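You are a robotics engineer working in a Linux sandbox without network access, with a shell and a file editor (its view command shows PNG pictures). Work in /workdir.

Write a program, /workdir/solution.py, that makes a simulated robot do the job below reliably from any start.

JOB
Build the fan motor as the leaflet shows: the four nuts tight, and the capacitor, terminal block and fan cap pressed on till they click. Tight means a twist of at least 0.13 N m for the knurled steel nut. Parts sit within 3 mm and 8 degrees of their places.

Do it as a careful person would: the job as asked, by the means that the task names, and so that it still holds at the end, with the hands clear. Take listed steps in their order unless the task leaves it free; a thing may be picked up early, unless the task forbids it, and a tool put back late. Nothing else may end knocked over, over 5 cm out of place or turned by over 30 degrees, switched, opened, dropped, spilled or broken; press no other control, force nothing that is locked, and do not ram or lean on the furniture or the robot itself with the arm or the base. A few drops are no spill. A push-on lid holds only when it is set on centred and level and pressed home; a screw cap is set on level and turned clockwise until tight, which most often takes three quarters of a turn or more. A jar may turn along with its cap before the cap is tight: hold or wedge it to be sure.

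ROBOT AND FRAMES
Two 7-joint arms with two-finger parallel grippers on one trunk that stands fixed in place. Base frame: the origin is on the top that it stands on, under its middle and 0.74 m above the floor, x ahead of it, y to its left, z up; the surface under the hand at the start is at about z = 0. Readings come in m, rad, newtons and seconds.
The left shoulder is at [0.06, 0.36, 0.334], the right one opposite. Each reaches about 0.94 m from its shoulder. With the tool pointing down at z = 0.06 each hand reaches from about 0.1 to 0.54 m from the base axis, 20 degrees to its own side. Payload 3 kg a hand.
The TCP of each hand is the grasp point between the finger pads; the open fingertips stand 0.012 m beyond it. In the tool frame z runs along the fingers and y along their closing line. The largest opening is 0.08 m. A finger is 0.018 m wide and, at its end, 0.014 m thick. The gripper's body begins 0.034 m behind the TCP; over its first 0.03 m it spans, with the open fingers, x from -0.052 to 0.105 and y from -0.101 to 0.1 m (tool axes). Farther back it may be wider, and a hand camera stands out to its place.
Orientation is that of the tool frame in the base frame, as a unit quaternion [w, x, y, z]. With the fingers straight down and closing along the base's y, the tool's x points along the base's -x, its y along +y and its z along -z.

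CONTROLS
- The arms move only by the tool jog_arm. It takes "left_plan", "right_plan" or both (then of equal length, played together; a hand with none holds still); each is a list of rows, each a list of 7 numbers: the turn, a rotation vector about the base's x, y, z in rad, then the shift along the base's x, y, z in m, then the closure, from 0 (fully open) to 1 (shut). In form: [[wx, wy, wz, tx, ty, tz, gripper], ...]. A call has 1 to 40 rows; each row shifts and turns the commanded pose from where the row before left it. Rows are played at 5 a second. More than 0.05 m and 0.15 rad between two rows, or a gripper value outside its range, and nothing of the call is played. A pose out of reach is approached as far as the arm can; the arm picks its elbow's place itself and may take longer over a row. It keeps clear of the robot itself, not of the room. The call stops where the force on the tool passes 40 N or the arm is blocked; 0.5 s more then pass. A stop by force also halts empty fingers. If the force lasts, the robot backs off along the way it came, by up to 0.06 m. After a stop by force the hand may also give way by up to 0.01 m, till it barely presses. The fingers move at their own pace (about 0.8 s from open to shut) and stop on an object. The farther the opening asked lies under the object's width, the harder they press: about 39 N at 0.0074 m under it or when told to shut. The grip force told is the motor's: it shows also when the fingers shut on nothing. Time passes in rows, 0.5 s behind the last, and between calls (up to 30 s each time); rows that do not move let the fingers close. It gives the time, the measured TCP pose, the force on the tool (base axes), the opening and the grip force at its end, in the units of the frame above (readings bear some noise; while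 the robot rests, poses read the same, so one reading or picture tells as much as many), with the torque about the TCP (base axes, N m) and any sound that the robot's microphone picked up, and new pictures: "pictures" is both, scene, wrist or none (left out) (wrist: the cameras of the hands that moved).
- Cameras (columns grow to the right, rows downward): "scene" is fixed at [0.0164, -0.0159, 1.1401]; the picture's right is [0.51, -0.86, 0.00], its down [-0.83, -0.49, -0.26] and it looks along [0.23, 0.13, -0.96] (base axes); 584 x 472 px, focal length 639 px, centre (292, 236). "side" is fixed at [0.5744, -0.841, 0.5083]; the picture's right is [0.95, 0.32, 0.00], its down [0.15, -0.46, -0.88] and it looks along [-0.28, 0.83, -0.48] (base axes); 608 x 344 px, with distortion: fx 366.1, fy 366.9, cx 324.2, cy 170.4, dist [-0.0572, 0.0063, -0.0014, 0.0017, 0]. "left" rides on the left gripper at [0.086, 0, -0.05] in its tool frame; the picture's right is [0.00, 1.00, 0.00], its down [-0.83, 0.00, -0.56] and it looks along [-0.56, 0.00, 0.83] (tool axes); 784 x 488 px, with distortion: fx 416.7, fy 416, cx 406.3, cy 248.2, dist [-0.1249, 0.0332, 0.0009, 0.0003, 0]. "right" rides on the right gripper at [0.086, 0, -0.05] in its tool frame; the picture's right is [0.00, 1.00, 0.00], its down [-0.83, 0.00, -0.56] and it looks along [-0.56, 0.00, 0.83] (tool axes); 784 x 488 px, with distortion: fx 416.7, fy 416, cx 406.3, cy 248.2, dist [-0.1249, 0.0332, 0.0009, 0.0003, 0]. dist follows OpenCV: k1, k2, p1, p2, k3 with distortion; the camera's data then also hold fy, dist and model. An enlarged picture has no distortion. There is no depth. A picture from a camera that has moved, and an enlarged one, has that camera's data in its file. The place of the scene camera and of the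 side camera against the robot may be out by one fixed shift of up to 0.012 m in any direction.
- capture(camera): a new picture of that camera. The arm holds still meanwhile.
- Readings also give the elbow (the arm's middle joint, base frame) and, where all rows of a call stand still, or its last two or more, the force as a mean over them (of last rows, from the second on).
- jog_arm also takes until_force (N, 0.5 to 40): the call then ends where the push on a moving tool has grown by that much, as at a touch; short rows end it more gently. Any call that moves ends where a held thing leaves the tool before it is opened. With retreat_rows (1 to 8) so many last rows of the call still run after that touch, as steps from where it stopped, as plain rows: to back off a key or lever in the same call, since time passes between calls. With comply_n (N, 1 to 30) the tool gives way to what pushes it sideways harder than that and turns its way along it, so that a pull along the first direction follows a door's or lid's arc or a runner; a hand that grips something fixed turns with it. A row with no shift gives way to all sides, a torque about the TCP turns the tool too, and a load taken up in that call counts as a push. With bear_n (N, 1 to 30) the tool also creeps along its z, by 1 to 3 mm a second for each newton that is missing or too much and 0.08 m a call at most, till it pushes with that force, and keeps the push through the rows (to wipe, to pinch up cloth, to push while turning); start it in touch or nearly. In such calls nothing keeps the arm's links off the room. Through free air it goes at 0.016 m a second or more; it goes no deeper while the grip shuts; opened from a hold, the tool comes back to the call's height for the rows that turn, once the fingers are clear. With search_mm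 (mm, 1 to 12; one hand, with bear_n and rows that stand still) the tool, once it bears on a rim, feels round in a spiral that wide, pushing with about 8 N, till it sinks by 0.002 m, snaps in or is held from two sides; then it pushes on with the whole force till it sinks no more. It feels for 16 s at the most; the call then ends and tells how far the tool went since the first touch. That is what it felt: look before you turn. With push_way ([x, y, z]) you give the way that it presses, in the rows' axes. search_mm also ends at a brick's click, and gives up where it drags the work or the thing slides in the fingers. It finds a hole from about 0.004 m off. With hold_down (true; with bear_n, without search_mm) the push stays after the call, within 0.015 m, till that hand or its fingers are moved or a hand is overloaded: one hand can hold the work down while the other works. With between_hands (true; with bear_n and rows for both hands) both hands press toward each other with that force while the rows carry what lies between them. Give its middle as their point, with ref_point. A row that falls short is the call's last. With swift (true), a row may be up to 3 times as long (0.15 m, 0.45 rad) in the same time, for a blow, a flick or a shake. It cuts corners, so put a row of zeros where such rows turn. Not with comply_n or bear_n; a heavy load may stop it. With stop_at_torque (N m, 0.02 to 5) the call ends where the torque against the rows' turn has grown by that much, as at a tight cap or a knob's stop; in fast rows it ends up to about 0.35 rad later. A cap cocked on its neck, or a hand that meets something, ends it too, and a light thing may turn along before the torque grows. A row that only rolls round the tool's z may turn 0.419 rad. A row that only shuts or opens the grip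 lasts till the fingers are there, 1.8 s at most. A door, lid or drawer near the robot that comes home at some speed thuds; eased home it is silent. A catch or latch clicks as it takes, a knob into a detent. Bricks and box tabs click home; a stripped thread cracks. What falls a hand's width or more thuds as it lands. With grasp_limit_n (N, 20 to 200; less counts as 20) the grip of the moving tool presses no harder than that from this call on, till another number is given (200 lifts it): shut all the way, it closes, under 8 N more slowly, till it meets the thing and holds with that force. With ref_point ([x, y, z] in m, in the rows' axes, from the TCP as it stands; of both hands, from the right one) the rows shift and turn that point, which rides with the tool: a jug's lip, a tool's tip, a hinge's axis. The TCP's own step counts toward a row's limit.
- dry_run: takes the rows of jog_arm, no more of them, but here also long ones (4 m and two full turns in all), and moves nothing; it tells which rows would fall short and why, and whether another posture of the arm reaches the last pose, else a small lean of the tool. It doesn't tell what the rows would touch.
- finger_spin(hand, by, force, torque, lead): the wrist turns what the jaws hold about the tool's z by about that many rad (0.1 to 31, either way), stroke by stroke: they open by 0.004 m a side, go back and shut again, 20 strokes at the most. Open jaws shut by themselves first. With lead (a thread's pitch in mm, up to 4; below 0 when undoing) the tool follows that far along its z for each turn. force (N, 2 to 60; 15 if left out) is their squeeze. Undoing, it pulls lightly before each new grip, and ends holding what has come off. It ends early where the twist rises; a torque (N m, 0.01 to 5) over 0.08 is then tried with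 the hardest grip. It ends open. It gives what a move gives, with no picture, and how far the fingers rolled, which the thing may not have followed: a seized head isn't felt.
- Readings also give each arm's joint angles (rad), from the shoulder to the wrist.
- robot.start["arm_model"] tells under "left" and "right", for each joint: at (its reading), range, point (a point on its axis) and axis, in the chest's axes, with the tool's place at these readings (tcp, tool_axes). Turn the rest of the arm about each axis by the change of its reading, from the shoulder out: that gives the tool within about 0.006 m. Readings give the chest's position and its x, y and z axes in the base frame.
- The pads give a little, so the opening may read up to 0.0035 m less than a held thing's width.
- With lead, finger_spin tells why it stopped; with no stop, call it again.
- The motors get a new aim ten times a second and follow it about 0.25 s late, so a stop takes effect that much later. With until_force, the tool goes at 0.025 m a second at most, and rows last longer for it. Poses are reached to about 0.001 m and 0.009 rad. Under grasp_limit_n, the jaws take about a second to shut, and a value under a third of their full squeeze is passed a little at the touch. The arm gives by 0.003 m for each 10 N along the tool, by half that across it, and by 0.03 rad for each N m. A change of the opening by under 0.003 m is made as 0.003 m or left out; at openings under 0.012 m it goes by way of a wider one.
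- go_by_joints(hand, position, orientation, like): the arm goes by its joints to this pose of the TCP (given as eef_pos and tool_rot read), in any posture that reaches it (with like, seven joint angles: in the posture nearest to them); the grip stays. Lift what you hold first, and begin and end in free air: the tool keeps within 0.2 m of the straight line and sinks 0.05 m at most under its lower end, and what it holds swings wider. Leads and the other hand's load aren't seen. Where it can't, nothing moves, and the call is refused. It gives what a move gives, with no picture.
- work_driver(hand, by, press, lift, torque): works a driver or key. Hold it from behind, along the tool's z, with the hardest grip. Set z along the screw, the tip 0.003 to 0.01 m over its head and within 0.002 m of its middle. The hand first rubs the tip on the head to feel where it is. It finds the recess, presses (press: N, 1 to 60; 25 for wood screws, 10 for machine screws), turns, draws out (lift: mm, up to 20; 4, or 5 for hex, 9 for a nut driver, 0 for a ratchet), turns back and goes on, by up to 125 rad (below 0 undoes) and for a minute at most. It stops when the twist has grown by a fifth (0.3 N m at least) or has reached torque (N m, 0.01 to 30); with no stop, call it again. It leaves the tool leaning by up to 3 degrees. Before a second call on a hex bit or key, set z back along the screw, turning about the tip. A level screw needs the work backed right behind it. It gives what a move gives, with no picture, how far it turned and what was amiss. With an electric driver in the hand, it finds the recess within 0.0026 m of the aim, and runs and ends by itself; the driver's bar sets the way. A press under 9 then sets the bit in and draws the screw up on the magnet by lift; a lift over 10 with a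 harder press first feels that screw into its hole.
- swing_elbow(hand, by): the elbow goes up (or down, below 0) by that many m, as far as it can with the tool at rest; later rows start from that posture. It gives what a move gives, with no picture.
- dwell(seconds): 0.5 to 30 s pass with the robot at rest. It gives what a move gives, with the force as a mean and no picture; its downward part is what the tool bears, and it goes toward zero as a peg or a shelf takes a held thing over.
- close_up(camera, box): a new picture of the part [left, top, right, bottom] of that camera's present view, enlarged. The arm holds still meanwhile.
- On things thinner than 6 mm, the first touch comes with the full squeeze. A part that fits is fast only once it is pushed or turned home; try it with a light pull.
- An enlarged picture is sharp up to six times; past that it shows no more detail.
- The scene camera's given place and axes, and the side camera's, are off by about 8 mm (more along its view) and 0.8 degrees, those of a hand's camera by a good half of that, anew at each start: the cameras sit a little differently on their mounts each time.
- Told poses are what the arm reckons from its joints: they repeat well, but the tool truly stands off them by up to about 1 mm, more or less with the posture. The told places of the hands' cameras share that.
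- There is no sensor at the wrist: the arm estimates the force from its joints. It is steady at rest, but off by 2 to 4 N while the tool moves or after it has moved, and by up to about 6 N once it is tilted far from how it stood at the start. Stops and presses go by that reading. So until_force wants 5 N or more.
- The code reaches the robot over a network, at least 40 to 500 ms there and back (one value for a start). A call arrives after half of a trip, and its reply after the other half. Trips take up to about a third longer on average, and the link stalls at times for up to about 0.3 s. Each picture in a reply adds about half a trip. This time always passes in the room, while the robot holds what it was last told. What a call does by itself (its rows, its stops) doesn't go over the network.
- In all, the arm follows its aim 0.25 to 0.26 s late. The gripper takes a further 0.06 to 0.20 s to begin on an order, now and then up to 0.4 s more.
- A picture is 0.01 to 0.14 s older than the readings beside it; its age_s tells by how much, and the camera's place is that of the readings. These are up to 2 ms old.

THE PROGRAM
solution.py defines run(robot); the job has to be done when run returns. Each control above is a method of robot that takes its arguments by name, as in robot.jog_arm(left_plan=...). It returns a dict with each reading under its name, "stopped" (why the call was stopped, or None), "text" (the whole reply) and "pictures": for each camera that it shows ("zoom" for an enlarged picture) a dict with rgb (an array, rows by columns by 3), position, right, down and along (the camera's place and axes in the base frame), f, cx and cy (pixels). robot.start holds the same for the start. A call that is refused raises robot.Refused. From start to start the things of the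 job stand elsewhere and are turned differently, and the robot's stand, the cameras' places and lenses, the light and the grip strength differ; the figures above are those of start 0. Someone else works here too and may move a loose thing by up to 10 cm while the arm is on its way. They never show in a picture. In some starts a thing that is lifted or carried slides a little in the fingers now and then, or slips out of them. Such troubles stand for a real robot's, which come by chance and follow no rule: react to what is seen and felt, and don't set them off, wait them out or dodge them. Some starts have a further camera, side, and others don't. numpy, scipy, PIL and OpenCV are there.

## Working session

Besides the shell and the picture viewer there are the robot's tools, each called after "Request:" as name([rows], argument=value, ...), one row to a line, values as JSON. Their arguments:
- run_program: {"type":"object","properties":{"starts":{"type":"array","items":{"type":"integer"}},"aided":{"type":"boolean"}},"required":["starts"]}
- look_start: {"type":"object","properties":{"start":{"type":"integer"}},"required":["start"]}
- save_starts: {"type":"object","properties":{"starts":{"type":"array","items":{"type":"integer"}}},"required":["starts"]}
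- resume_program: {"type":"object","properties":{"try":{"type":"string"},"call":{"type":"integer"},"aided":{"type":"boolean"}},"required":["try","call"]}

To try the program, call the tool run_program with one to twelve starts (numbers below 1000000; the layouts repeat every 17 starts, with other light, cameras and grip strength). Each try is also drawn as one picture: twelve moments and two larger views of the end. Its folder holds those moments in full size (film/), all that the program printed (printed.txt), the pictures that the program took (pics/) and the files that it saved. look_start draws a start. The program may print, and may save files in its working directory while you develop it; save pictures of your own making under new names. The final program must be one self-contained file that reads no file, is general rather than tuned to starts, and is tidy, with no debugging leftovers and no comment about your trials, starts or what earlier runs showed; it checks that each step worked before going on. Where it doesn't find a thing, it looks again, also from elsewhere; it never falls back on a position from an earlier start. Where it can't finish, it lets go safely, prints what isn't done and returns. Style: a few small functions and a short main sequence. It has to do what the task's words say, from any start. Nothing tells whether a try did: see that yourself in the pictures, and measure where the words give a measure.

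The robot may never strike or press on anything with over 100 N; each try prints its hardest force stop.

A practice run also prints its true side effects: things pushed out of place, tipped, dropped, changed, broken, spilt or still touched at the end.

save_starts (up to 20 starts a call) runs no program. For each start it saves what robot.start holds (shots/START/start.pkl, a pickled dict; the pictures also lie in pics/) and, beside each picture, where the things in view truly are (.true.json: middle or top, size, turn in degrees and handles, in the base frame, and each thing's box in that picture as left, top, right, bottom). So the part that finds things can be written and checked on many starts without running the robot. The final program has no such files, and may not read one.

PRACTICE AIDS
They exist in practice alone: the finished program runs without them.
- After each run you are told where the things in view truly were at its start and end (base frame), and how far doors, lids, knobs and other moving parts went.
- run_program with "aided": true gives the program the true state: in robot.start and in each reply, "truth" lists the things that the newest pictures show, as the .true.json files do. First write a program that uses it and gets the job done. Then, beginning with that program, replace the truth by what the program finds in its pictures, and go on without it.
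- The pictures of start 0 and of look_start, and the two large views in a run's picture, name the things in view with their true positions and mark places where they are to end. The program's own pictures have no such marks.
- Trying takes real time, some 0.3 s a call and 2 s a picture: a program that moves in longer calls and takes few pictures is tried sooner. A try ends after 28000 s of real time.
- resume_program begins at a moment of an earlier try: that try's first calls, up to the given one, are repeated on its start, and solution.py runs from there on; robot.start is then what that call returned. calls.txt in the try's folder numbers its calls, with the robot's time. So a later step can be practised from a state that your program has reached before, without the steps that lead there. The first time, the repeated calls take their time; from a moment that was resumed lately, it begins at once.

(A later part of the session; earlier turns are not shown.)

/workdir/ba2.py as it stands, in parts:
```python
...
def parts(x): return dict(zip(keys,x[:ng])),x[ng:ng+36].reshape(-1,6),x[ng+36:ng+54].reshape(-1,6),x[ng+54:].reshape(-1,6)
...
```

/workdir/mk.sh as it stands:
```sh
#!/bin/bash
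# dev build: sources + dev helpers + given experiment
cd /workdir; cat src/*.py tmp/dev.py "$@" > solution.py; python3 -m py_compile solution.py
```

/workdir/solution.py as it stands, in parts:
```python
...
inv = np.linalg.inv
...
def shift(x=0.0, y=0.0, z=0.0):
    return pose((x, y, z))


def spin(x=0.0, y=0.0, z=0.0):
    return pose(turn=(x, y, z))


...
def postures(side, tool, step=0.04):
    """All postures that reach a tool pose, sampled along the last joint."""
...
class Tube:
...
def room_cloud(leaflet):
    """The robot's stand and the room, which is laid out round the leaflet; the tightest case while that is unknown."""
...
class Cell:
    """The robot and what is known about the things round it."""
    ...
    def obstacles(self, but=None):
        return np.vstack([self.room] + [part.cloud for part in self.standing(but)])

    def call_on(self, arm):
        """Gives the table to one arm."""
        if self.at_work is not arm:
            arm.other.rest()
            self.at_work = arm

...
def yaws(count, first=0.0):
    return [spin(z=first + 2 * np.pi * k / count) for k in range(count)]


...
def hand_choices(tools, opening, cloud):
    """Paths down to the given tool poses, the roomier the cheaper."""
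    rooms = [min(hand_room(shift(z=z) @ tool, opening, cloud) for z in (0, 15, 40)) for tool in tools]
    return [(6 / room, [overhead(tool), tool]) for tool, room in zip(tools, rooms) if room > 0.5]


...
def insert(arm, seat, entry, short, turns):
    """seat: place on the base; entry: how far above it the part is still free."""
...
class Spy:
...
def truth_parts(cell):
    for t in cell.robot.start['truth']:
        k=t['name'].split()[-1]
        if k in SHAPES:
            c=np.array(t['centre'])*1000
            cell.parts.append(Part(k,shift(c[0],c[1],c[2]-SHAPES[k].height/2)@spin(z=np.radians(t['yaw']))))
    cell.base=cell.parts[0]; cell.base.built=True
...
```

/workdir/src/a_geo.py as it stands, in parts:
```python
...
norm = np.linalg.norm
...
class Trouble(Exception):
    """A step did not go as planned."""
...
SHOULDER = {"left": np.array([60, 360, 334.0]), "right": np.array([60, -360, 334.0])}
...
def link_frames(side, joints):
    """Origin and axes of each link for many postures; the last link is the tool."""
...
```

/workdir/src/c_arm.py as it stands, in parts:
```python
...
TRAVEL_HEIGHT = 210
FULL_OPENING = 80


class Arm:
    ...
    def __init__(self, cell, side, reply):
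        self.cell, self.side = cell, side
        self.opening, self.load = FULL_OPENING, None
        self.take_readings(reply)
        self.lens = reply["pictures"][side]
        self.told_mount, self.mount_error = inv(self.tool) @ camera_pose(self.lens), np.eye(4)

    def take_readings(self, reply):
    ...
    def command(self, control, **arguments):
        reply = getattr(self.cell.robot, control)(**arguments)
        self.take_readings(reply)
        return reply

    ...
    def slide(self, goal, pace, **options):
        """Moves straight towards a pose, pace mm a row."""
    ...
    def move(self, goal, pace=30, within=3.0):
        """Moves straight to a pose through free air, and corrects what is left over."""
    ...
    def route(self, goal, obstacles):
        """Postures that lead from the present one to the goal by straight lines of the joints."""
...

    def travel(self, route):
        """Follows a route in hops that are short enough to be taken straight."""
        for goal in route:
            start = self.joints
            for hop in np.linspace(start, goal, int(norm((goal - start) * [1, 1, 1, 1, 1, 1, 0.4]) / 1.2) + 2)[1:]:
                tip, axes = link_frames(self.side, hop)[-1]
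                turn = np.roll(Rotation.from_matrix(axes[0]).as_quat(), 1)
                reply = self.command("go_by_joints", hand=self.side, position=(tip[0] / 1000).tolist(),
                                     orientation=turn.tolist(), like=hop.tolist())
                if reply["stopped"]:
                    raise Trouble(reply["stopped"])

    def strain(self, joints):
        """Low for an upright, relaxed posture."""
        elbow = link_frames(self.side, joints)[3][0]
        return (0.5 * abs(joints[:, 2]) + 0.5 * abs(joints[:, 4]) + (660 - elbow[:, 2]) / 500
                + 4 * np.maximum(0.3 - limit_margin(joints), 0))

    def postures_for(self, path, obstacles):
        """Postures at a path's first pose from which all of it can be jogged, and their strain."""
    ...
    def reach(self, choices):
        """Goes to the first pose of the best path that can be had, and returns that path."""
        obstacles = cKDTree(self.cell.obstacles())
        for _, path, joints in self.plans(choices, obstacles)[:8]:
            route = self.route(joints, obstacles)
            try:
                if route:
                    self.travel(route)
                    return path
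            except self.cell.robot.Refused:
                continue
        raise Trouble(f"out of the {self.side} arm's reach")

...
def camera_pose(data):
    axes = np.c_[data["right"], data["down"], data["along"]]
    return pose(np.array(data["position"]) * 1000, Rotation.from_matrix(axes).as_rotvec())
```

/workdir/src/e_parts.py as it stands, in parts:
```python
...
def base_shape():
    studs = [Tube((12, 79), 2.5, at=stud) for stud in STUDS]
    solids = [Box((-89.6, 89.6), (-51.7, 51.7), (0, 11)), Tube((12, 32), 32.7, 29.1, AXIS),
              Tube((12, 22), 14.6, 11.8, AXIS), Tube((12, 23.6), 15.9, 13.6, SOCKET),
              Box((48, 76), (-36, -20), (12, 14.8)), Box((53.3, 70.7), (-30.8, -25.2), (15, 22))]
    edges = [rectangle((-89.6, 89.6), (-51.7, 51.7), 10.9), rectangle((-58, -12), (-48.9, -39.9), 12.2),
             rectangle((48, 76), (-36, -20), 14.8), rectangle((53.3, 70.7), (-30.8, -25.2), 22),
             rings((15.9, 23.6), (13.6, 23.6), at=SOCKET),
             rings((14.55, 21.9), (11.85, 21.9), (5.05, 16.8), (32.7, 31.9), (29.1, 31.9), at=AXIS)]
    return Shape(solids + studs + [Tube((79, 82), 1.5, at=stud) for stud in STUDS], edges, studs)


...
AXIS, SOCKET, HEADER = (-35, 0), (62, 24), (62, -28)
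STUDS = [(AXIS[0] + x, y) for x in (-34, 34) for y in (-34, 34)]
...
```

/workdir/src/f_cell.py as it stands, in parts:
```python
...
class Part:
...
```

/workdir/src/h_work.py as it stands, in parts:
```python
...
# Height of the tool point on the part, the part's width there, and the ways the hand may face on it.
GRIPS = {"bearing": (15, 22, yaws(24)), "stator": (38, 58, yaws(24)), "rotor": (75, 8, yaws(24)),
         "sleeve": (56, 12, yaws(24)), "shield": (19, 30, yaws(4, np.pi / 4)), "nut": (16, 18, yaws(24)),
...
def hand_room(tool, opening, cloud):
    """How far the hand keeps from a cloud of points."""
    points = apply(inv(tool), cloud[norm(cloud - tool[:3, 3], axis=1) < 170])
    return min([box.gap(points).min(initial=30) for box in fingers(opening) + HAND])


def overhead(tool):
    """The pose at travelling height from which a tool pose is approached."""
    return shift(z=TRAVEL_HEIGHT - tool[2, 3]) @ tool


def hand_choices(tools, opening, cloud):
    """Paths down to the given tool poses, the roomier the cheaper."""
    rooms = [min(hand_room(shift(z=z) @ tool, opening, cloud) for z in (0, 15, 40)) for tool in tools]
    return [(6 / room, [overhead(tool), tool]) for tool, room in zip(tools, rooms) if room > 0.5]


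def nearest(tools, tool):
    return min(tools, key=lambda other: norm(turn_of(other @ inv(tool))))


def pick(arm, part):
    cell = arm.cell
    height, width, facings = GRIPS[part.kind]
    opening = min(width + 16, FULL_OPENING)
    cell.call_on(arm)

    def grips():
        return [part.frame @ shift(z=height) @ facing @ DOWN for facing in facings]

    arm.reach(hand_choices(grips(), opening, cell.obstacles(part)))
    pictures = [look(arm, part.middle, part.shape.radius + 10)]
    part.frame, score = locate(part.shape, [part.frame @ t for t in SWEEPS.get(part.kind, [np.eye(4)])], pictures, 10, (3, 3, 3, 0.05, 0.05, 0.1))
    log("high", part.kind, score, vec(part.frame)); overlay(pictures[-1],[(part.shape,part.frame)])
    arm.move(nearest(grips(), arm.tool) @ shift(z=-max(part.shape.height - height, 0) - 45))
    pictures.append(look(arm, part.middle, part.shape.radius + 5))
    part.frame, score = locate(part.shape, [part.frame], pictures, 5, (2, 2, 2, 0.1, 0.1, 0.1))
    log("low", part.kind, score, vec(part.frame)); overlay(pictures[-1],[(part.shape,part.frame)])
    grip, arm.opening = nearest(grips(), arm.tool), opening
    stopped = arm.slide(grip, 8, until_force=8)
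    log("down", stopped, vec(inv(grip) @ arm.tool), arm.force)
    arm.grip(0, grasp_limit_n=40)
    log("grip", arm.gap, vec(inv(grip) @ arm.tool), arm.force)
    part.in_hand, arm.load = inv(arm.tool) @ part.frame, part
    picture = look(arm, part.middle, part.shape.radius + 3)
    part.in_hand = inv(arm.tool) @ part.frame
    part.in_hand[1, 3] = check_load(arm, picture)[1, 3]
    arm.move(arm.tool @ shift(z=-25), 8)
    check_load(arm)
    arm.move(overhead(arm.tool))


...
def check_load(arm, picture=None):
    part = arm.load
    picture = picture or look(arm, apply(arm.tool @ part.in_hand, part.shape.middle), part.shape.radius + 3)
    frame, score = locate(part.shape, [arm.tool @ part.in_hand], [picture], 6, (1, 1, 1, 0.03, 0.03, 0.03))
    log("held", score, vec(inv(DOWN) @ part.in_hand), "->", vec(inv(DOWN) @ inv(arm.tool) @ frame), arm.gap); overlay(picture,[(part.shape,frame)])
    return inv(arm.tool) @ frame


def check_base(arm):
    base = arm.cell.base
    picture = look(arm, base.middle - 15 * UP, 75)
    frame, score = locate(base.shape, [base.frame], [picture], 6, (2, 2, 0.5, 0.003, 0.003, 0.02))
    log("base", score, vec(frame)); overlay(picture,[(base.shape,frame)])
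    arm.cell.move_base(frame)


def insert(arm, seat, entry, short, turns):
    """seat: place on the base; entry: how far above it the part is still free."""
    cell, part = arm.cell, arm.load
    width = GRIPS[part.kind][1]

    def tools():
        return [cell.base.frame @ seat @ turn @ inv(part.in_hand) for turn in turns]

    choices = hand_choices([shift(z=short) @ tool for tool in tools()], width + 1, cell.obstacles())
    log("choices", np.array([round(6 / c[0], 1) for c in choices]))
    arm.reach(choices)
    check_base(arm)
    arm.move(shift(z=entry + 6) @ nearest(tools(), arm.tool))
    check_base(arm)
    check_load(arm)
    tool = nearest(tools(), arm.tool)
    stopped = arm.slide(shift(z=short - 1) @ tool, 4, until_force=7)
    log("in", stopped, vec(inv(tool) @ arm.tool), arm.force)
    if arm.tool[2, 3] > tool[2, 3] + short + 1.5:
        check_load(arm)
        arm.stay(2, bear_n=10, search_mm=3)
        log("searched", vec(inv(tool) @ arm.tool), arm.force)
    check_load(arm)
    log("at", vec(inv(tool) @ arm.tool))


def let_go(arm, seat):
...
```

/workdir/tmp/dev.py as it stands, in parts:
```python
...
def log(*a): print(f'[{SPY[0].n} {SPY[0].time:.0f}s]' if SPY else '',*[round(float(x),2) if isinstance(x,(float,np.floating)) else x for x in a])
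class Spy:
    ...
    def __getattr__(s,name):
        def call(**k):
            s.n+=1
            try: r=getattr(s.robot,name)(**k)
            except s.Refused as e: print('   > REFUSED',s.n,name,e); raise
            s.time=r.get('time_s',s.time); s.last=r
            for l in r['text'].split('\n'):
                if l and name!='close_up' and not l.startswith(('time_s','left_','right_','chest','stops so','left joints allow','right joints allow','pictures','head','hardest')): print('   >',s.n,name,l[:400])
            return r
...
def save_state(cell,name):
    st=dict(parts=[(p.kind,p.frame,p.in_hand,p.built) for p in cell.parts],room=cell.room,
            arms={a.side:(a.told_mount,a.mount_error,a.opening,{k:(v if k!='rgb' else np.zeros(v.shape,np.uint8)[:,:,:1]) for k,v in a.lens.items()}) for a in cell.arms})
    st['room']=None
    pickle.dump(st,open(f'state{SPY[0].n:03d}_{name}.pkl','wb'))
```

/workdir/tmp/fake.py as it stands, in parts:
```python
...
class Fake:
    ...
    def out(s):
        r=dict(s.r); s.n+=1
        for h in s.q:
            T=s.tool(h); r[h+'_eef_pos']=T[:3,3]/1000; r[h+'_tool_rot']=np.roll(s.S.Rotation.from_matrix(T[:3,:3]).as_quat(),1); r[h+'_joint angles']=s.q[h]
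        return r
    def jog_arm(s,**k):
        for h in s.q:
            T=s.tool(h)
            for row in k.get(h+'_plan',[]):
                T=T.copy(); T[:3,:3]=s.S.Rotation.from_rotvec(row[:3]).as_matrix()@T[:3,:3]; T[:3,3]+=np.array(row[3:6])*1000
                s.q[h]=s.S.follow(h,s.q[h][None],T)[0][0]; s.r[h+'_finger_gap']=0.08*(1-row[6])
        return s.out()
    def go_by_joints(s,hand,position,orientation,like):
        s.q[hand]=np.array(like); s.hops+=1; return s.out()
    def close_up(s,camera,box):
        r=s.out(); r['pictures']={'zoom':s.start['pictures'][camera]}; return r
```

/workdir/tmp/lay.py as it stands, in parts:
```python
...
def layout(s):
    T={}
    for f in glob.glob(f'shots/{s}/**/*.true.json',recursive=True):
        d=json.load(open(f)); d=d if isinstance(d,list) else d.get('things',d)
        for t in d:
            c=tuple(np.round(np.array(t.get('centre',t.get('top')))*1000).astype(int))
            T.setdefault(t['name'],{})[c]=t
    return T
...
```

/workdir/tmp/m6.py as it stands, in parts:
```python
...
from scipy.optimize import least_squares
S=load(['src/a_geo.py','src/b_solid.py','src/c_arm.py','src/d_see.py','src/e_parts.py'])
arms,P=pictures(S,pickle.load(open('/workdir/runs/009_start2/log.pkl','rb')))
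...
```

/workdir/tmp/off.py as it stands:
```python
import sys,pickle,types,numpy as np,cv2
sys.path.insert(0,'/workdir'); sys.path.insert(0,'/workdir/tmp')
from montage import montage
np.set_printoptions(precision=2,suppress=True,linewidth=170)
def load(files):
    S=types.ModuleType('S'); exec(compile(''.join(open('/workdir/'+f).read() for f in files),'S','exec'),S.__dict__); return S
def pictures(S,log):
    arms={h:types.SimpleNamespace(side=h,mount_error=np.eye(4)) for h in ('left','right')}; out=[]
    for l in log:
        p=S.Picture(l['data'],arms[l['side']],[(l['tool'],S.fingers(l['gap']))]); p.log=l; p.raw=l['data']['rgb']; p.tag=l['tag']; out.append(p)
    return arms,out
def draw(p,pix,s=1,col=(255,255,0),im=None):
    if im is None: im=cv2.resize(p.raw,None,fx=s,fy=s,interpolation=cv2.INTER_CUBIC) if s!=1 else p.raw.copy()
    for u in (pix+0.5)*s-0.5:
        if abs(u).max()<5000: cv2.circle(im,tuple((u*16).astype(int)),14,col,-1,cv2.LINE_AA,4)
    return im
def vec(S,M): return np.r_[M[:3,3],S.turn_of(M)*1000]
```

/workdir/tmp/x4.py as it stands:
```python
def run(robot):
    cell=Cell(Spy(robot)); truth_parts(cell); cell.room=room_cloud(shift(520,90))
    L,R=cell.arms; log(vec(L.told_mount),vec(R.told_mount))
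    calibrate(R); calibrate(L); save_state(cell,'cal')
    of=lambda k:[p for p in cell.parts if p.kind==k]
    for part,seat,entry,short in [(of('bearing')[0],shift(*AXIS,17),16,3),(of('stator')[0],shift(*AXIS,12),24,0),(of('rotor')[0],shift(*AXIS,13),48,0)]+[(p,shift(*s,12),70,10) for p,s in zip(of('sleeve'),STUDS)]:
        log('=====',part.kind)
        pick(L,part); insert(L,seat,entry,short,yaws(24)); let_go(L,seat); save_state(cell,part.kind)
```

View /workdir/tmp/a.png

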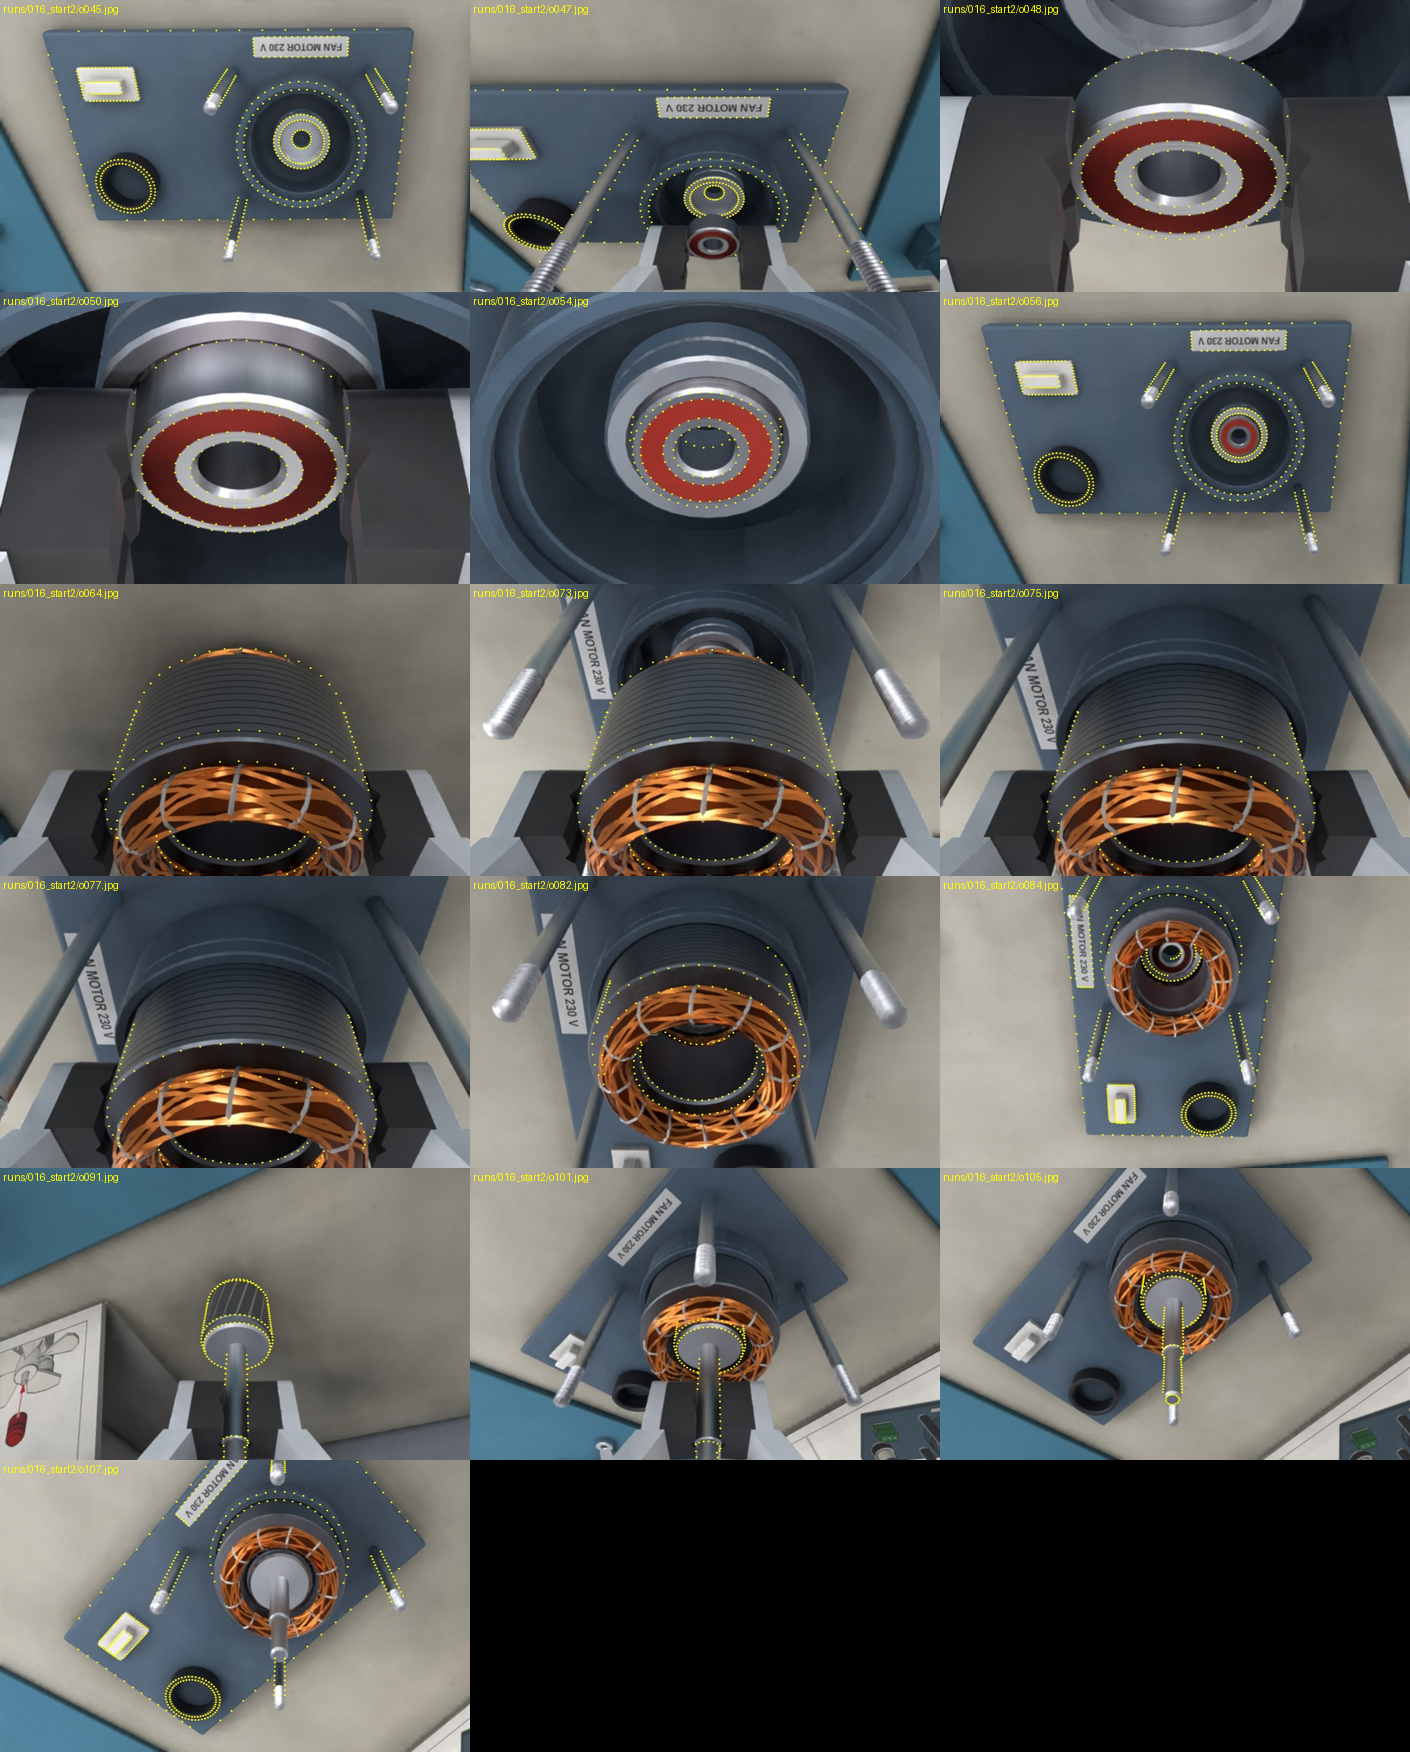

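```bash
cd /workdir
python3 - <<'E'
s=open('src/c_arm.py').read()
s=s.replace('''        self.told_mount, self.mount_error = inv(self.tool) @ camera_pose(self.lens), np.eye(4)
''','''        mount = inv(self.tool) @ camera_pose(self.lens)
        self.told_mount, self.mount_error = MOUNT if abs(mount - MOUNT).max() < 2 else mount, np.eye(4)
''')
s=s.replace('''FULL_OPENING = 80
''','''FULL_OPENING = 80
MOUNT = shift(86, 0, -50) @ spin(y=np.radians(-34)) @ spin(z=np.pi / 2)
''')
open('src/c_arm.py','w').write(s)
s=open('src/e_parts.py').read()
s=s.replace("Tube((12, 32), 32.7, 29.1, AXIS),","Tube((12, 32), 32.7, 29.1, AXIS), Tube((12, 28), 29, 26, AXIS),")
open('src/e_parts.py','w').write(s)
s=open('tmp/fake.py').read()
s=s.replace("        return s.out()\n    def go_by","        return s.out()\n    def go_by").replace("r[h+'_joint angles']=s.q[h]\n","r[h+'_joint angles']=s.q[h]\n            C=T@s.S.MOUNT; r['pictures']=dict(r['pictures']); r['pictures'][h]=dict(s.start['pictures'][h],position=C[:3,3]/1000,right=C[:3,0],down=C[:3,1],along=C[:3,2])\n")
s=s.replace("{'zoom':s.start['pictures'][camera]}","{'zoom':r['pictures'][camera]}")
s+='''
LEAF={}
def leaflet(start):
    T=lay.layout(start); sl=np.array(list(T['distance sleeve'])); return sl
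'''
open('tmp/fake.py','w').write(s)
E
./mk.sh tmp/x4.py; cat > tmp/t.py <<'E'
import sys; sys.path.insert(0,'tmp')
from off import *
from fake import Fake
import lay,time
S=load(['solution.py'])
print(vec(S,S.MOUNT))
for s in range(17):
    T=lay.layout(s); print(s,[(k,list(v)) for k,v in T.items() if 'leaf' in k or 'shirt' in k],end='; ')
print()
r=Fake(S,2); cell=S.Cell(S.Spy(r)); S.truth_parts(cell); cell.room=S.room_cloud(S.shift(520,90)); L,R=cell.arms; cell.call_on(L)
tree=S.cKDTree(cell.obstacles())
for p in cell.parts:
    if p.kind!='sleeve': continue
    tools=[p.frame@S.shift(z=56)@f@S.DOWN for f in S.yaws(24)]
    ch=S.hand_choices(tools,28,cell.obstacles(p)); print(p.middle,len(ch))
    for c,path in ch:
        q=S.postures('left',path[0],0.02); q2=S.postures('left',path[1],0.02); f,_=L.postures_for(path,tree)
        print((round(6/c),len(q),len(q2),len(f)),end=' ')
    print()
E
python3 tmp/t.py
```

```text
[  86.      0.    -50.   -464.82 -464.82 1520.36]
0 []; 1 []; 2 []; 3 []; 4 []; 5 []; 6 []; 7 []; 8 []; 9 []; 10 []; 11 []; 12 []; 13 []; 14 []; 15 [('fan motor leaflet', [(np.int64(620), np.int64(90), np.int64(133))]), ('blue work t-shirt', [(np.int64(618), np.int64(-291), np.int64(46))])]; 16 []; 
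[270. 435.  34.] 24
(30, 0, 170, 0) (30, 0, 170, 0) (30, 0, 174, 0) (28, 0, 200, 0) (21, 0, 226, 0) (17, 0, 223, 0) (18, 0, 210, 0) (17, 0, 197, 0) (21, 0, 189, 0) (28, 0, 176, 0) (30, 0, 178, 0) (30, 0, 204, 0) (30, 0, 227, 0) (30, 0, 228, 0) (30, 0, 228, 0) (28, 0, 228, 0) (21, 0, 228, 0) (17, 0, 228, 0) (18, 0, 226, 0) (17, 0, 228, 0) (21, 0, 228, 0) (28, 0, 220, 0) (30, 0, 194, 0) (30, 0, 169, 0) 
[270. 375.  34.] 24
(22, 0, 202, 0) (19, 0, 210, 0) (20, 0, 236, 0) (28, 0, 260, 0) (21, 0, 255, 0) (17, 0, 236, 0) (18, 0, 212, 0) (17, 0, 199, 0) (21, 0, 199, 0) (28, 0, 205, 0) (27, 0, 232, 0) (18, 0, 258, 0) (22, 0, 260, 0) (19, 0, 260, 0) (20, 0, 260, 0) (28, 0, 260, 0) (21, 0, 260, 0) (17, 0, 260, 0) (18, 0, 257, 0) (17, 0, 257, 0) (21, 0, 245, 0) (28, 0, 220, 0) (27, 0, 202, 0) (18, 0, 202, 0) 
[270. 315.  34.] 24
(23, 0, 221, 0) (25, 0, 234, 0) (30, 0, 244, 0) (28, 0, 232, 0) (21, 0, 206, 0) (17, 0, 185, 0) (18, 0, 185, 0) (17, 0, 186, 0) (21, 0, 194, 0) (28, 0, 220, 0) (22, 0, 246, 0) (26, 0, 246, 0) (23, 0, 246, 0) (25, 0, 246, 0) (30, 0, 246, 0) (28, 0, 244, 0) (21, 0, 243, 0) (17, 0, 243, 0) (18, 0, 244, 0) (17, 0, 232, 0) (21, 0, 206, 0) (28, 0, 186, 0) (22, 0, 192, 0) (26, 0, 205, 0) 
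[270. 255.  34.] 24
(30, 0, 195, 0) (30, 0, 208, 0) (30, 0, 196, 0) (28, 0, 170, 0) (21, 0, 150, 0) (17, 0, 152, 0) (18, 0, 152, 0) (17, 0, 169, 0) (17, 0, 194, 0) (16, 0, 208, 0) (27, 0, 208, 0) (30, 0, 208, 0) (30, 0, 208, 0) (30, 0, 208, 0) (30, 0, 208, 0) (28, 0, 210, 0) (21, 0, 212, 0) (17, 0, 210, 0) (18, 0, 207, 0) (17, 0, 181, 0) (17, 0, 162, 0) (16, 0, 171, 0) (27, 0, 179, 0) (30, 0, 182, 0) 
```

```bash
cd /workdir && cat >> tmp/dev.py <<'E'
def resumed(robot,file,leaflet=None):
    global unfold
    st=pickle.load(open(file,'rb')); sp=Spy(robot); sp.n=int(file.split('state')[-1][:3])
    def unfold(r):
        return r.jog_arm(**{f'{h}_plan':[[0]*6+[1-st['arms'][h][2]/80]] for h in SHOULDER},pictures='wrist')
    cell=Cell(sp); cell.room=room_cloud(leaflet if leaflet is not None else st.get('leaflet'))
    for k,f,ih,b in st['parts']:
        p=Part(k,f); p.in_hand=ih; p.built=b; cell.parts.append(p)
        if k=='base': cell.base=p
    for a in cell.arms: _,a.mount_error,a.opening,_=st['arms'][a.side]
    return cell
E
python3 - <<'E'
s=open('src/h_work.py').read()
a=s.index('def overhead('); b=s.index('def nearest(')
s=s[:a]+'''def hand_choices(tools, opening, cloud):
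    """Paths down to the given tool poses, the roomier and the higher their start the cheaper."""
    rooms = [min(hand_room(shift(z=z) @ tool, opening, cloud) for z in (0, 15, 40)) for tool in tools]
    return [(6 / room + (210 - z) / 70, [shift(z=z - tool[2, 3]) @ tool, tool])
            for tool, room in zip(tools, rooms) for z in (210, 175, 140) if room > 0.5 and z > tool[2, 3] + 60]


'''+s[b:]
s=s.replace("    arm.reach(hand_choices(grips(), opening, cell.obstacles(part)))\n","    top = arm.reach(hand_choices(grips(), opening, cell.obstacles(part)))[0]; log('top',vec(top),arm.joints)\n")
s=s.replace("    check_load(arm)\n    arm.move(overhead(arm.tool))","    check_load(arm)\n    arm.move(top)")
s=s.replace("    arm.move(overhead(arm.tool))\n    check_base(arm)","    arm.move(shift(z=210-arm.tool[2,3])@arm.tool)\n    check_base(arm)")
s=s.replace('''    log("choices", np.array([round(6 / c[0], 1) for c in choices]))
    arm.reach(choices)
''','''    log("choices", np.array([round(6 / c[0], 1) for c in choices if c[1][0][2,3]>200]))
    arm.reach([c for c in choices if c[1][0][2,3]>c[1][1][2,3]-short+entry+15]); log(arm.joints)
''')
s=s.replace('''    stopped = arm.slide(shift(z=short - 1) @ tool, 4, until_force=7)
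''','''    stopped = arm.slide(shift(z=max(entry - 6,short)) @ tool, 1.5, until_force=7)
    log("enter", bool(stopped), vec(inv(tool) @ arm.tool), arm.force)
    if not stopped:
        stopped = arm.slide(shift(z=short - 1) @ tool, 2.5, until_force=7)
''')
s=s.replace('log("in", stopped,','log("in", bool(stopped),')
s=s.replace('"bearing": (15, 22','"bearing": (15.5, 22')
open('src/h_work.py','w').write(s)
s=open('tmp/dev.py').read()
s=s.replace("l[:400])","l[:260].split('the force on the tool changed')[0])")
open('tmp/dev.py','w').write(s)
E
cat > tmp/x7.py <<'E'
def run(robot):
    cell=resumed(robot,'/workdir/runs/016_start2/state107_rotor.pkl',shift(520,90)); L,R=cell.arms
    of=lambda k:[p for p in cell.parts if p.kind==k and not p.built]
    for p in cell.parts:
        if p.kind=='rotor': p.frame=shift(z=2)@p.frame
        if p.kind=='stator': p.frame=shift(z=6)@p.frame
    for arm,part,seat,entry,short,turns in [(L,p,shift(*s,12),70,sh,yaws(24)) for p,s,sh in zip(of('sleeve'),STUDS,(0,0,8,8))]+[(R,of('shield')[0],shift(*AXIS,68)@spin(z=np.pi/4),50,0,yaws(4)),(L,of('bearing')[0],shift(*AXIS,79),39,3,yaws(24))]:
        log('=====',part.kind)
        pick(arm,part); insert(arm,seat,entry,short,turns); let_go(arm,seat); save_state(cell,part.kind)
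E
./mk.sh tmp/x7.py; ls runs/016_start2/*.pkl
```

```text
runs/016_start2/state029_cal.pkl
runs/016_start2/state056_bearing.pkl
runs/016_start2/state084_stator.pkl
runs/016_start2/state107_rotor.pkl
```

Request:
resume_program(try="016_start2", call=107, aided=true)

```text
start 2: the program crashed; ended at 174 s after 24 calls; force stops 1, the hardest at 40 N; side effects: fm sleeve is still touched; picture: runs/017_start2/film.png
truly, at the start (base frame, m): motor base middle [0.36, 0.09, 0.041], turned -98.0 degrees; ball bearing middle [0.35, 0.385, 0.017], turned -90.0 degrees; ball bearing middle [0.35, 0.305, 0.017], turned -90.0 degrees; small wound stator middle [0.394, 0.563, 0.023], turned 147.0 degrees; rotor middle [0.547, 0.369, 0.052], turned -83.0 degrees; distance sleeve middle [0.27, 0.435, 0.034], turned -90.0 degrees; distance sleeve middle [0.27, 0.375, 0.034], turned -90.0 degrees; distance sleeve middle [0.27, 0.315, 0.034], turned -90.0 degrees; distance sleeve middle [0.27, 0.255, 0.034], turned -90.0 degrees; end shield middle [0.421, -0.118, 0.015], turned 78.0 degrees; white fan middle [0.423, -0.291, 0.014], turned 134.0 degrees; knurled steel nut middle [0.227, 0.135, 0.007], turned 74.0 degrees; knurled steel nut middle [0.307, -0.274, 0.013], turned 29.0 degrees; knurled steel nut middle [0.17, -0.18, 0.007], turned -167.0 degrees; knurled steel nut middle [0.265, -0.26, 0.013], turned -90.0 degrees; capacitor middle [0.214, -0.16, 0.012], turned -174.0 degrees
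truly, at the end (base frame, m): motor base middle [0.359, 0.092, 0.041], turned -97.0 degrees; ball bearing middle [0.364, 0.126, 0.021], turned 116.0 degrees; ball bearing middle [0.35, 0.305, 0.017], turned -90.0 degrees; small wound stator middle [0.364, 0.126, 0.041], turned 56.0 degrees; rotor middle [0.364, 0.127, 0.067], turned -112.0 degrees; distance sleeve middle [0.451, 0.382, 0.159], turned -136.0 degrees; distance sleeve middle [0.27, 0.375, 0.034], turned -90.0 degrees; distance sleeve middle [0.27, 0.315, 0.034], turned -90.0 degrees; distance sleeve middle [0.27, 0.255, 0.034], turned -90.0 degrees; end shield middle [0.421, -0.118, 0.015], turned 78.0 degrees; white fan middle [0.423, -0.291, 0.014], turned 134.0 degrees; knurled steel nut middle [0.227, 0.135, 0.007], turned 74.0 degrees; knurled steel nut middle [0.307, -0.274, 0.013], turned 29.0 degrees; knurled steel nut middle [0.17, -0.18, 0.007], turned -167.0 degrees; knurled steel nut middle [0.265, -0.26, 0.013], turned -90.0 degrees; capacitor middle [0.214, -0.16, 0.012], turned -174.0 degrees
[108 156s] ===== sleeve
   > REFUSED 112 go_by_joints it found no way there; nothing moved
[113 163s] top [  270.     435.     140.   -2902.45  1202.24     0.  ] [ 1.09 -0.28 -1.24  2.78  2.59 -0.52 -0.44]
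[114 163s] high sleeve 0.91 [  270.37   434.16     4.34     1.34    -1.29 -1570.78]
[116 164s] low sleeve 0.92 [  270.59   434.06     4.95     2.23     1.4  -1570.72]
[117 167s] down None [-0.66  0.56 -0.05 -6.79  5.4  -1.28] [ 1.8 -0.5 -0.4]
[118 168s] grip 11.5 [-0.87  0.49  0.05 -2.64 10.17 -3.9 ] [ 2.4 -0.3 -0.5]
[119 168s] held 0.72 [  -0.03   -0.62  -55.78   -8.69   -1.39 2353.06] -> [   0.1    -0.36  -55.92  -11.97   13.86 2352.98] 11.5
[121 169s] held 0.8 [  -0.03   -0.36  -55.78   -8.69   -1.39 2353.06] -> [   0.15   -0.25  -55.9   -11.55   10.93 2353.  ] 11.5
[122 171s] choices [3.8 3.7 3.7 1.7 1.4 3.7 3.8 1.3 1.5 3.7 3.8]
   > REFUSED 124 go_by_joints it found no way there; nothing moved
   > REFUSED 125 go_by_joints it found no way there; nothing moved
   > REFUSED 126 go_by_joints it found no way there; nothing moved
   > REFUSED 127 go_by_joints it found no way there; nothing moved
   > REFUSED 128 go_by_joints it found no way there; nothing moved
   > REFUSED 129 go_by_joints it found no way there; nothing moved
   > REFUSED 130 go_by_joints it found no way there; nothing moved
   > REFUSED 131 go_by_joints it found no way there; nothing moved
Traceback (most recent call last):
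  File "solution.py", line 957, in run
    pick(arm,part); insert(arm,seat,entry,short,turns); let_go(arm,seat); save_state(cell,part.kind)
                    ~~~~~~^^^^^^^^^^^^^^^^^^^^^^^^^^^^
  File "solution.py", line 862, in insert
    arm.reach([c for c in choices if c[1][0][2,3]>c[1][1][2,3]-short+entry+15]); log(arm.joints)
    ~~~~~~~~~^^^^^^^^^^^^^^^^^^^^^^^^^^^^^^^^^^^^^^^^^^^^^^^^^^^^^^^^^^^^^^^^^^
  File "solution.py", line 392, in reach
    raise Trouble(f"out of the {self.side} arm's reach")
<run_path>.Trouble: out of the left arm's reach
```

```bash
cd /workdir && tail -22 runs/017_start2/calls.txt; python3 - <<'E'
s=open('tmp/dev.py').read()
s=s.replace("print('   > REFUSED',s.n,name,e); raise","print('   > REFUSED',s.n,name,e,*([np.array(s.joints[k['hand']]),'->',np.array(k['like'])] if 'like' in k else [])); raise")
s=s.replace("s.time=r.get('time_s',s.time); s.last=r","s.time=r.get('time_s',s.time); s.last=r\n            if 'left_joint angles' in r: s.joints={h:r[h+'_joint angles'] for h in SHOULDER}")
open('tmp/dev.py','w').write(s)
E
cat > tmp/x8.py <<'E'
def run(robot):
    q=np.array(robot.start['left_joint angles']); print(q,robot.start['left_eef_pos'],robot.start['left_tool_rot'],robot.start['text'][-600:])
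    def go(t,like=True):
        nonlocal q
        tip,axes=link_frames('left',t)[-1]; turn=np.roll(Rotation.from_matrix(axes[0]).as_quat(),1)
        try:
            r=robot.go_by_joints(hand='left',position=(tip[0]/1000).tolist(),orientation=turn.tolist(),**(dict(like=t.tolist()) if like else {}))
            n=np.array(r['left_joint angles']); print('ok',q,'->',t,'got',n,tip[0],r['time_s']); q=n; return True
        except robot.Refused as e: print('no',q,'->',t,tip[0],axes[0][:,2],e); return False
    goal=np.array([0.75,-0.1,0,2.55,0,0.69,q[6]])
    for share in (1,0.5,0.25,0.1,0.03):
        if go(q+(goal-q)*share): break
    for i in range(6):
        if not go(q+(goal-q)*min(1,0.5/norm(goal-q))): break
E
./mk.sh tmp/x8.py
```

```text
101 148.5 s close_up
102 149.9 s jog_arm
103 152.1 s jog_arm
104 153.5 s jog_arm
105 153.5 s close_up
106 154.6 s jog_arm
107 154.7 s close_up
108 155.6 s jog_arm
109 156.5 s go_by_joints
110 159.0 s go_by_joints
111 160.9 s go_by_joints
112 162.9 s go_by_joints
113 163.0 s close_up
114 164.1 s jog_arm
115 164.1 s close_up
116 166.7 s jog_arm
117 167.8 s jog_arm
118 167.9 s close_up
119 169.4 s jog_arm
120 169.5 s close_up
121 170.7 s jog_arm
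122 173.7 s go_by_joints
```

Request:
resume_program(try="017_start2", call=122, aided=true)

```text
start 2: the program ran to its end; ended at 182 s after 9 calls; force stops 0; side effects: fm sleeve is still touched; picture: runs/018_start2/film.png
truly, at the start (base frame, m): motor base middle [0.36, 0.09, 0.041], turned -98.0 degrees; ball bearing middle [0.35, 0.385, 0.017], turned -90.0 degrees; ball bearing middle [0.35, 0.305, 0.017], turned -90.0 degrees; small wound stator middle [0.394, 0.563, 0.023], turned 147.0 degrees; rotor middle [0.547, 0.369, 0.052], turned -83.0 degrees; distance sleeve middle [0.27, 0.435, 0.034], turned -90.0 degrees; distance sleeve middle [0.27, 0.375, 0.034], turned -90.0 degrees; distance sleeve middle [0.27, 0.315, 0.034], turned -90.0 degrees; distance sleeve middle [0.27, 0.255, 0.034], turned -90.0 degrees; end shield middle [0.421, -0.118, 0.015], turned 78.0 degrees; white fan middle [0.423, -0.291, 0.014], turned 134.0 degrees; knurled steel nut middle [0.227, 0.135, 0.007], turned 74.0 degrees; knurled steel nut middle [0.307, -0.274, 0.013], turned 29.0 degrees; knurled steel nut middle [0.17, -0.18, 0.007], turned -167.0 degrees; knurled steel nut middle [0.265, -0.26, 0.013], turned -90.0 degrees; capacitor middle [0.214, -0.16, 0.012], turned -174.0 degrees
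truly, at the end (base frame, m): motor base middle [0.359, 0.092, 0.041], turned -97.0 degrees; ball bearing middle [0.35, 0.305, 0.017], turned -90.0 degrees; small wound stator middle [0.364, 0.126, 0.041], turned 56.0 degrees; rotor middle [0.364, 0.127, 0.067], turned -112.0 degrees; distance sleeve middle [0.388, 0.055, 0.179], turned 80.0 degrees; distance sleeve middle [0.27, 0.375, 0.034], turned -90.0 degrees; distance sleeve middle [0.27, 0.315, 0.034], turned -90.0 degrees; distance sleeve middle [0.27, 0.255, 0.034], turned -90.0 degrees; end shield middle [0.421, -0.118, 0.015], turned 78.0 degrees; white fan middle [0.423, -0.291, 0.014], turned 134.0 degrees; knurled steel nut middle [0.227, 0.135, 0.007], turned 74.0 degrees; knurled steel nut middle [0.307, -0.274, 0.013], turned 29.0 degrees; knurled steel nut middle [0.17, -0.18, 0.007], turned -167.0 degrees; knurled steel nut middle [0.265, -0.26, 0.013], turned -90.0 degrees; capacitor middle [0.214, -0.16, 0.012], turned -174.0 degrees; green terminal block middle [0.266, -0.202, 0.013], turned -136.0 degrees
[ 0.89 -0.32 -0.79  2.81  1.72 -0.1  -0.2 ] [0.4383, 0.3857, 0.1817] [0.134, -0.649, 0.711, -0.237] orce: 28.6
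left_joint angles: [0.892, -0.323, -0.789, 2.815, 1.719, -0.096, -0.202]
left_elbow: [0.0769, 0.432, 0.6518]
right_eef_pos: [0.3563, -0.4513, 0.2497]
right_tool_rot: [0.0, 0.147, 0.989, 0.001]
right_wrist_force: [0.9, -1.0, -1.0]
right_moment: [0.14, 0.13, -0.03]
right_finger_gap: 0.0799
right_grasp_force: 0.1
right_joint angles: [-0.295, -0.66, -0.005, 2.911, -0.002, 0.89, -0.002]
right_elbow: [-0.0631, -0.323, 0.634]
chest position: [0.0, 0.0001, 0.334]
chest axes: [[1.0, 0.0, 0.0], [0.0, 1.0, 0.0], [0.0, 0.0, 1.0]]
head pan, tilt: [0.248, 1.1]
stops so far: 1, the hardest at 40 N
no [ 0.89 -0.32 -0.79  2.81  1.72 -0.1  -0.2 ] -> [ 0.75 -0.1   0.    2.55  0.    0.69 -0.2 ] [387.3   55.09 206.64] [ 0. -0. -1.] it found no way there; nothing moved
no [ 0.89 -0.32 -0.79  2.81  1.72 -0.1  -0.2 ] -> [ 0.82 -0.21 -0.39  2.68  0.86  0.3  -0.2 ] [488.02 172.45 236.48] [ 0.27 -0.45 -0.85] it found no way there; nothing moved
ok [ 0.89 -0.32 -0.79  2.81  1.72 -0.1  -0.2 ] -> [ 0.86 -0.27 -0.59  2.75  1.29  0.1  -0.2 ] got [ 0.87 -0.27 -0.61  2.75  1.29  0.1  -0.21] [495.11 284.38 221.89] 175.1
ok [ 0.87 -0.27 -0.61  2.75  1.29  0.1  -0.21] -> [ 0.83 -0.22 -0.41  2.68  0.88  0.29 -0.2 ] got [ 0.85 -0.22 -0.43  2.68  0.87  0.29 -0.19] [490.06 176.43 237.77] 176.4
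ok [ 0.85 -0.22 -0.43  2.68  0.87  0.29 -0.19] -> [ 0.8  -0.16 -0.23  2.62  0.46  0.48 -0.2 ] got [ 0.84 -0.17 -0.27  2.62  0.44  0.47 -0.19] [444.92  96.66 228.88] 177.8
ok [ 0.84 -0.17 -0.27  2.62  0.44  0.47 -0.19] -> [ 0.76 -0.11 -0.04  2.56  0.06  0.66 -0.2 ] got [ 0.86 -0.11 -0.14  2.56  0.05  0.65 -0.19] [394.36  58.39 209.64] 179.1
ok [ 0.86 -0.11 -0.14  2.56  0.05  0.65 -0.19] -> [ 0.75 -0.1   0.    2.55  0.    0.69 -0.2 ] got [ 0.87 -0.1  -0.12  2.55 -0.01  0.69 -0.19] [387.3   55.09 206.64] 179.9
ok [ 0.87 -0.1  -0.12  2.55 -0.01  0.69 -0.19] -> [ 0.75 -0.1   0.    2.55  0.    0.69 -0.2 ] got [ 0.87 -0.1  -0.12  2.55 -0.01  0.69 -0.19] [387.3   55.09 206.64] 180.9
ok [ 0.87 -0.1  -0.12  2.55 -0.01  0.69 -0.19] -> [ 0.75 -0.1   0.    2.55  0.    0.69 -0.2 ] got [ 0.73 -0.1   0.02  2.55  0.01  0.69 -0.21] [387.3   55.09 206.64] 181.7
```

```bash
cd /workdir && python3 - <<'E'
s=open('src/c_arm.py').read()
a=s.index('    def travel('); b=s.index('    def strain(')
s=s[:a]+'''    def travel(self, start, goal):
        """Goes from posture to posture in hops that are short enough to be taken straight."""
        length = norm((goal - start) * [1, 1, 1, 1, 1.8, 1, 0.4])
        if length < 1.3:
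            tip, axes = link_frames(self.side, goal)[-1]
            turn = np.roll(Rotation.from_matrix(axes[0]).as_quat(), 1)
            try:
                stopped = self.command("go_by_joints", hand=self.side, position=(tip[0] / 1000).tolist(),
                                       orientation=turn.tolist(), like=goal.tolist())["stopped"]
            except self.cell.robot.Refused as refusal:
                stopped = length < 0.2 and str(refusal)
            if stopped:
                raise Trouble(stopped)
            if stopped is None:
                return
        self.travel(start, (start + goal) / 2)
        self.travel((start + goal) / 2, goal)

'''+s[b:]
s=s.replace('''            route = self.route(joints, obstacles)
            try:
                if route:
                    self.travel(route)
                    return path
            except self.cell.robot.Refused:
                continue
''','''            route = self.route(joints, obstacles)
            if route:
                for start, goal in zip([self.joints, *route], route):
                    self.travel(start, goal)
                return path
''')
open('src/c_arm.py','w').write(s)
E
./mk.sh tmp/x7.py
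```

```text
(no output)
```

Request:
resume_program(try="016_start2", call=107, aided=true)

```text
start 2: the program crashed; ended at 166 s after 12 calls; force stops 0; side effects: none; picture: runs/019_start2/film.png
truly, at the start (base frame, m): motor base middle [0.36, 0.09, 0.041], turned -98.0 degrees; ball bearing middle [0.35, 0.385, 0.017], turned -90.0 degrees; ball bearing middle [0.35, 0.305, 0.017], turned -90.0 degrees; small wound stator middle [0.394, 0.563, 0.023], turned 147.0 degrees; rotor middle [0.547, 0.369, 0.052], turned -83.0 degrees; distance sleeve middle [0.27, 0.435, 0.034], turned -90.0 degrees; distance sleeve middle [0.27, 0.375, 0.034], turned -90.0 degrees; distance sleeve middle [0.27, 0.315, 0.034], turned -90.0 degrees; distance sleeve middle [0.27, 0.255, 0.034], turned -90.0 degrees; end shield middle [0.421, -0.118, 0.015], turned 78.0 degrees; white fan middle [0.423, -0.291, 0.014], turned 134.0 degrees; knurled steel nut middle [0.227, 0.135, 0.007], turned 74.0 degrees; knurled steel nut middle [0.307, -0.274, 0.013], turned 29.0 degrees; knurled steel nut middle [0.17, -0.18, 0.007], turned -167.0 degrees; knurled steel nut middle [0.265, -0.26, 0.013], turned -90.0 degrees; capacitor middle [0.214, -0.16, 0.012], turned -174.0 degrees
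truly, at the end (base frame, m): motor base middle [0.359, 0.092, 0.041], turned -97.0 degrees; ball bearing middle [0.35, 0.305, 0.017], turned -90.0 degrees; small wound stator middle [0.364, 0.126, 0.041], turned 56.0 degrees; rotor middle [0.364, 0.127, 0.067], turned -112.0 degrees; distance sleeve middle [0.27, 0.435, 0.034], turned -90.0 degrees; distance sleeve middle [0.27, 0.375, 0.034], turned -90.0 degrees; distance sleeve middle [0.27, 0.315, 0.034], turned -90.0 degrees; distance sleeve middle [0.27, 0.255, 0.034], turned -90.0 degrees; end shield middle [0.421, -0.118, 0.015], turned 78.0 degrees; white fan middle [0.423, -0.291, 0.014], turned 134.0 degrees; knurled steel nut middle [0.227, 0.135, 0.007], turned 74.0 degrees; knurled steel nut middle [0.307, -0.274, 0.013], turned 29.0 degrees; knurled steel nut middle [0.17, -0.18, 0.007], turned -167.0 degrees; knurled steel nut middle [0.265, -0.26, 0.013], turned -90.0 degrees; capacitor middle [0.214, -0.16, 0.012], turned -174.0 degrees; green terminal block middle [0.266, -0.202, 0.013], turned -136.0 degrees
[108 156s] ===== sleeve
   > REFUSED 113 go_by_joints it found no way there; nothing moved [ 0.96 -0.27 -0.91  2.78  1.92 -0.22 -0.96] -> [ 1.06 -0.24 -1.23  2.77  2.65 -0.51 -1.3 ]
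   > REFUSED 115 go_by_joints it found no way there; nothing moved [ 1.03 -0.27 -1.09  2.78  2.26 -0.37 -1.1 ] -> [ 1.06 -0.24 -1.23  2.77  2.65 -0.51 -1.3 ]
   > REFUSED 117 go_by_joints it found no way there; nothing moved [ 1.03 -0.25 -1.15  2.77  2.48 -0.43 -1.22] -> [ 1.06 -0.24 -1.23  2.77  2.65 -0.51 -1.3 ]
   > REFUSED 119 go_by_joints it found no way there; nothing moved [ 1.07 -0.27 -1.21  2.77  2.53 -0.48 -1.22] -> [ 1.06 -0.24 -1.23  2.77  2.65 -0.51 -1.3 ]
Traceback (most recent call last):
  File "solution.py", line 962, in run
    pick(arm,part); insert(arm,seat,entry,short,turns); let_go(arm,seat); save_state(cell,part.kind)
    ~~~~^^^^^^^^^^
  File "solution.py", line 815, in pick
    top = arm.reach(hand_choices(grips(), opening, cell.obstacles(part)))[0]; log('top',vec(top),arm.joints)
          ~~~~~~~~~^^^^^^^^^^^^^^^^^^^^^^^^^^^^^^^^^^^^^^^^^^^^^^^^^^^^^^
  File "solution.py", line 394, in reach
    self.travel(start, goal)
    ~~~~~~~~~~~^^^^^^^^^^^^^
  File "solution.py", line 352, in travel
    self.travel((start + goal) / 2, goal)
    ~~~~~~~~~~~^^^^^^^^^^^^^^^^^^^^^^^^^^
  File "solution.py", line 352, in travel
    self.travel((start + goal) / 2, goal)
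    ~~~~~~~~~~~^^^^^^^^^^^^^^^^^^^^^^^^^^
  File "solution.py", line 352, in travel
    self.travel((start + goal) / 2, goal)
    ~~~~~~~~~~~^^^^^^^^^^^^^^^^^^^^^^^^^^
  File "solution.py", line 348, in travel
    raise Trouble(stopped)
<run_path>.Trouble: it found no way there; nothing moved
```

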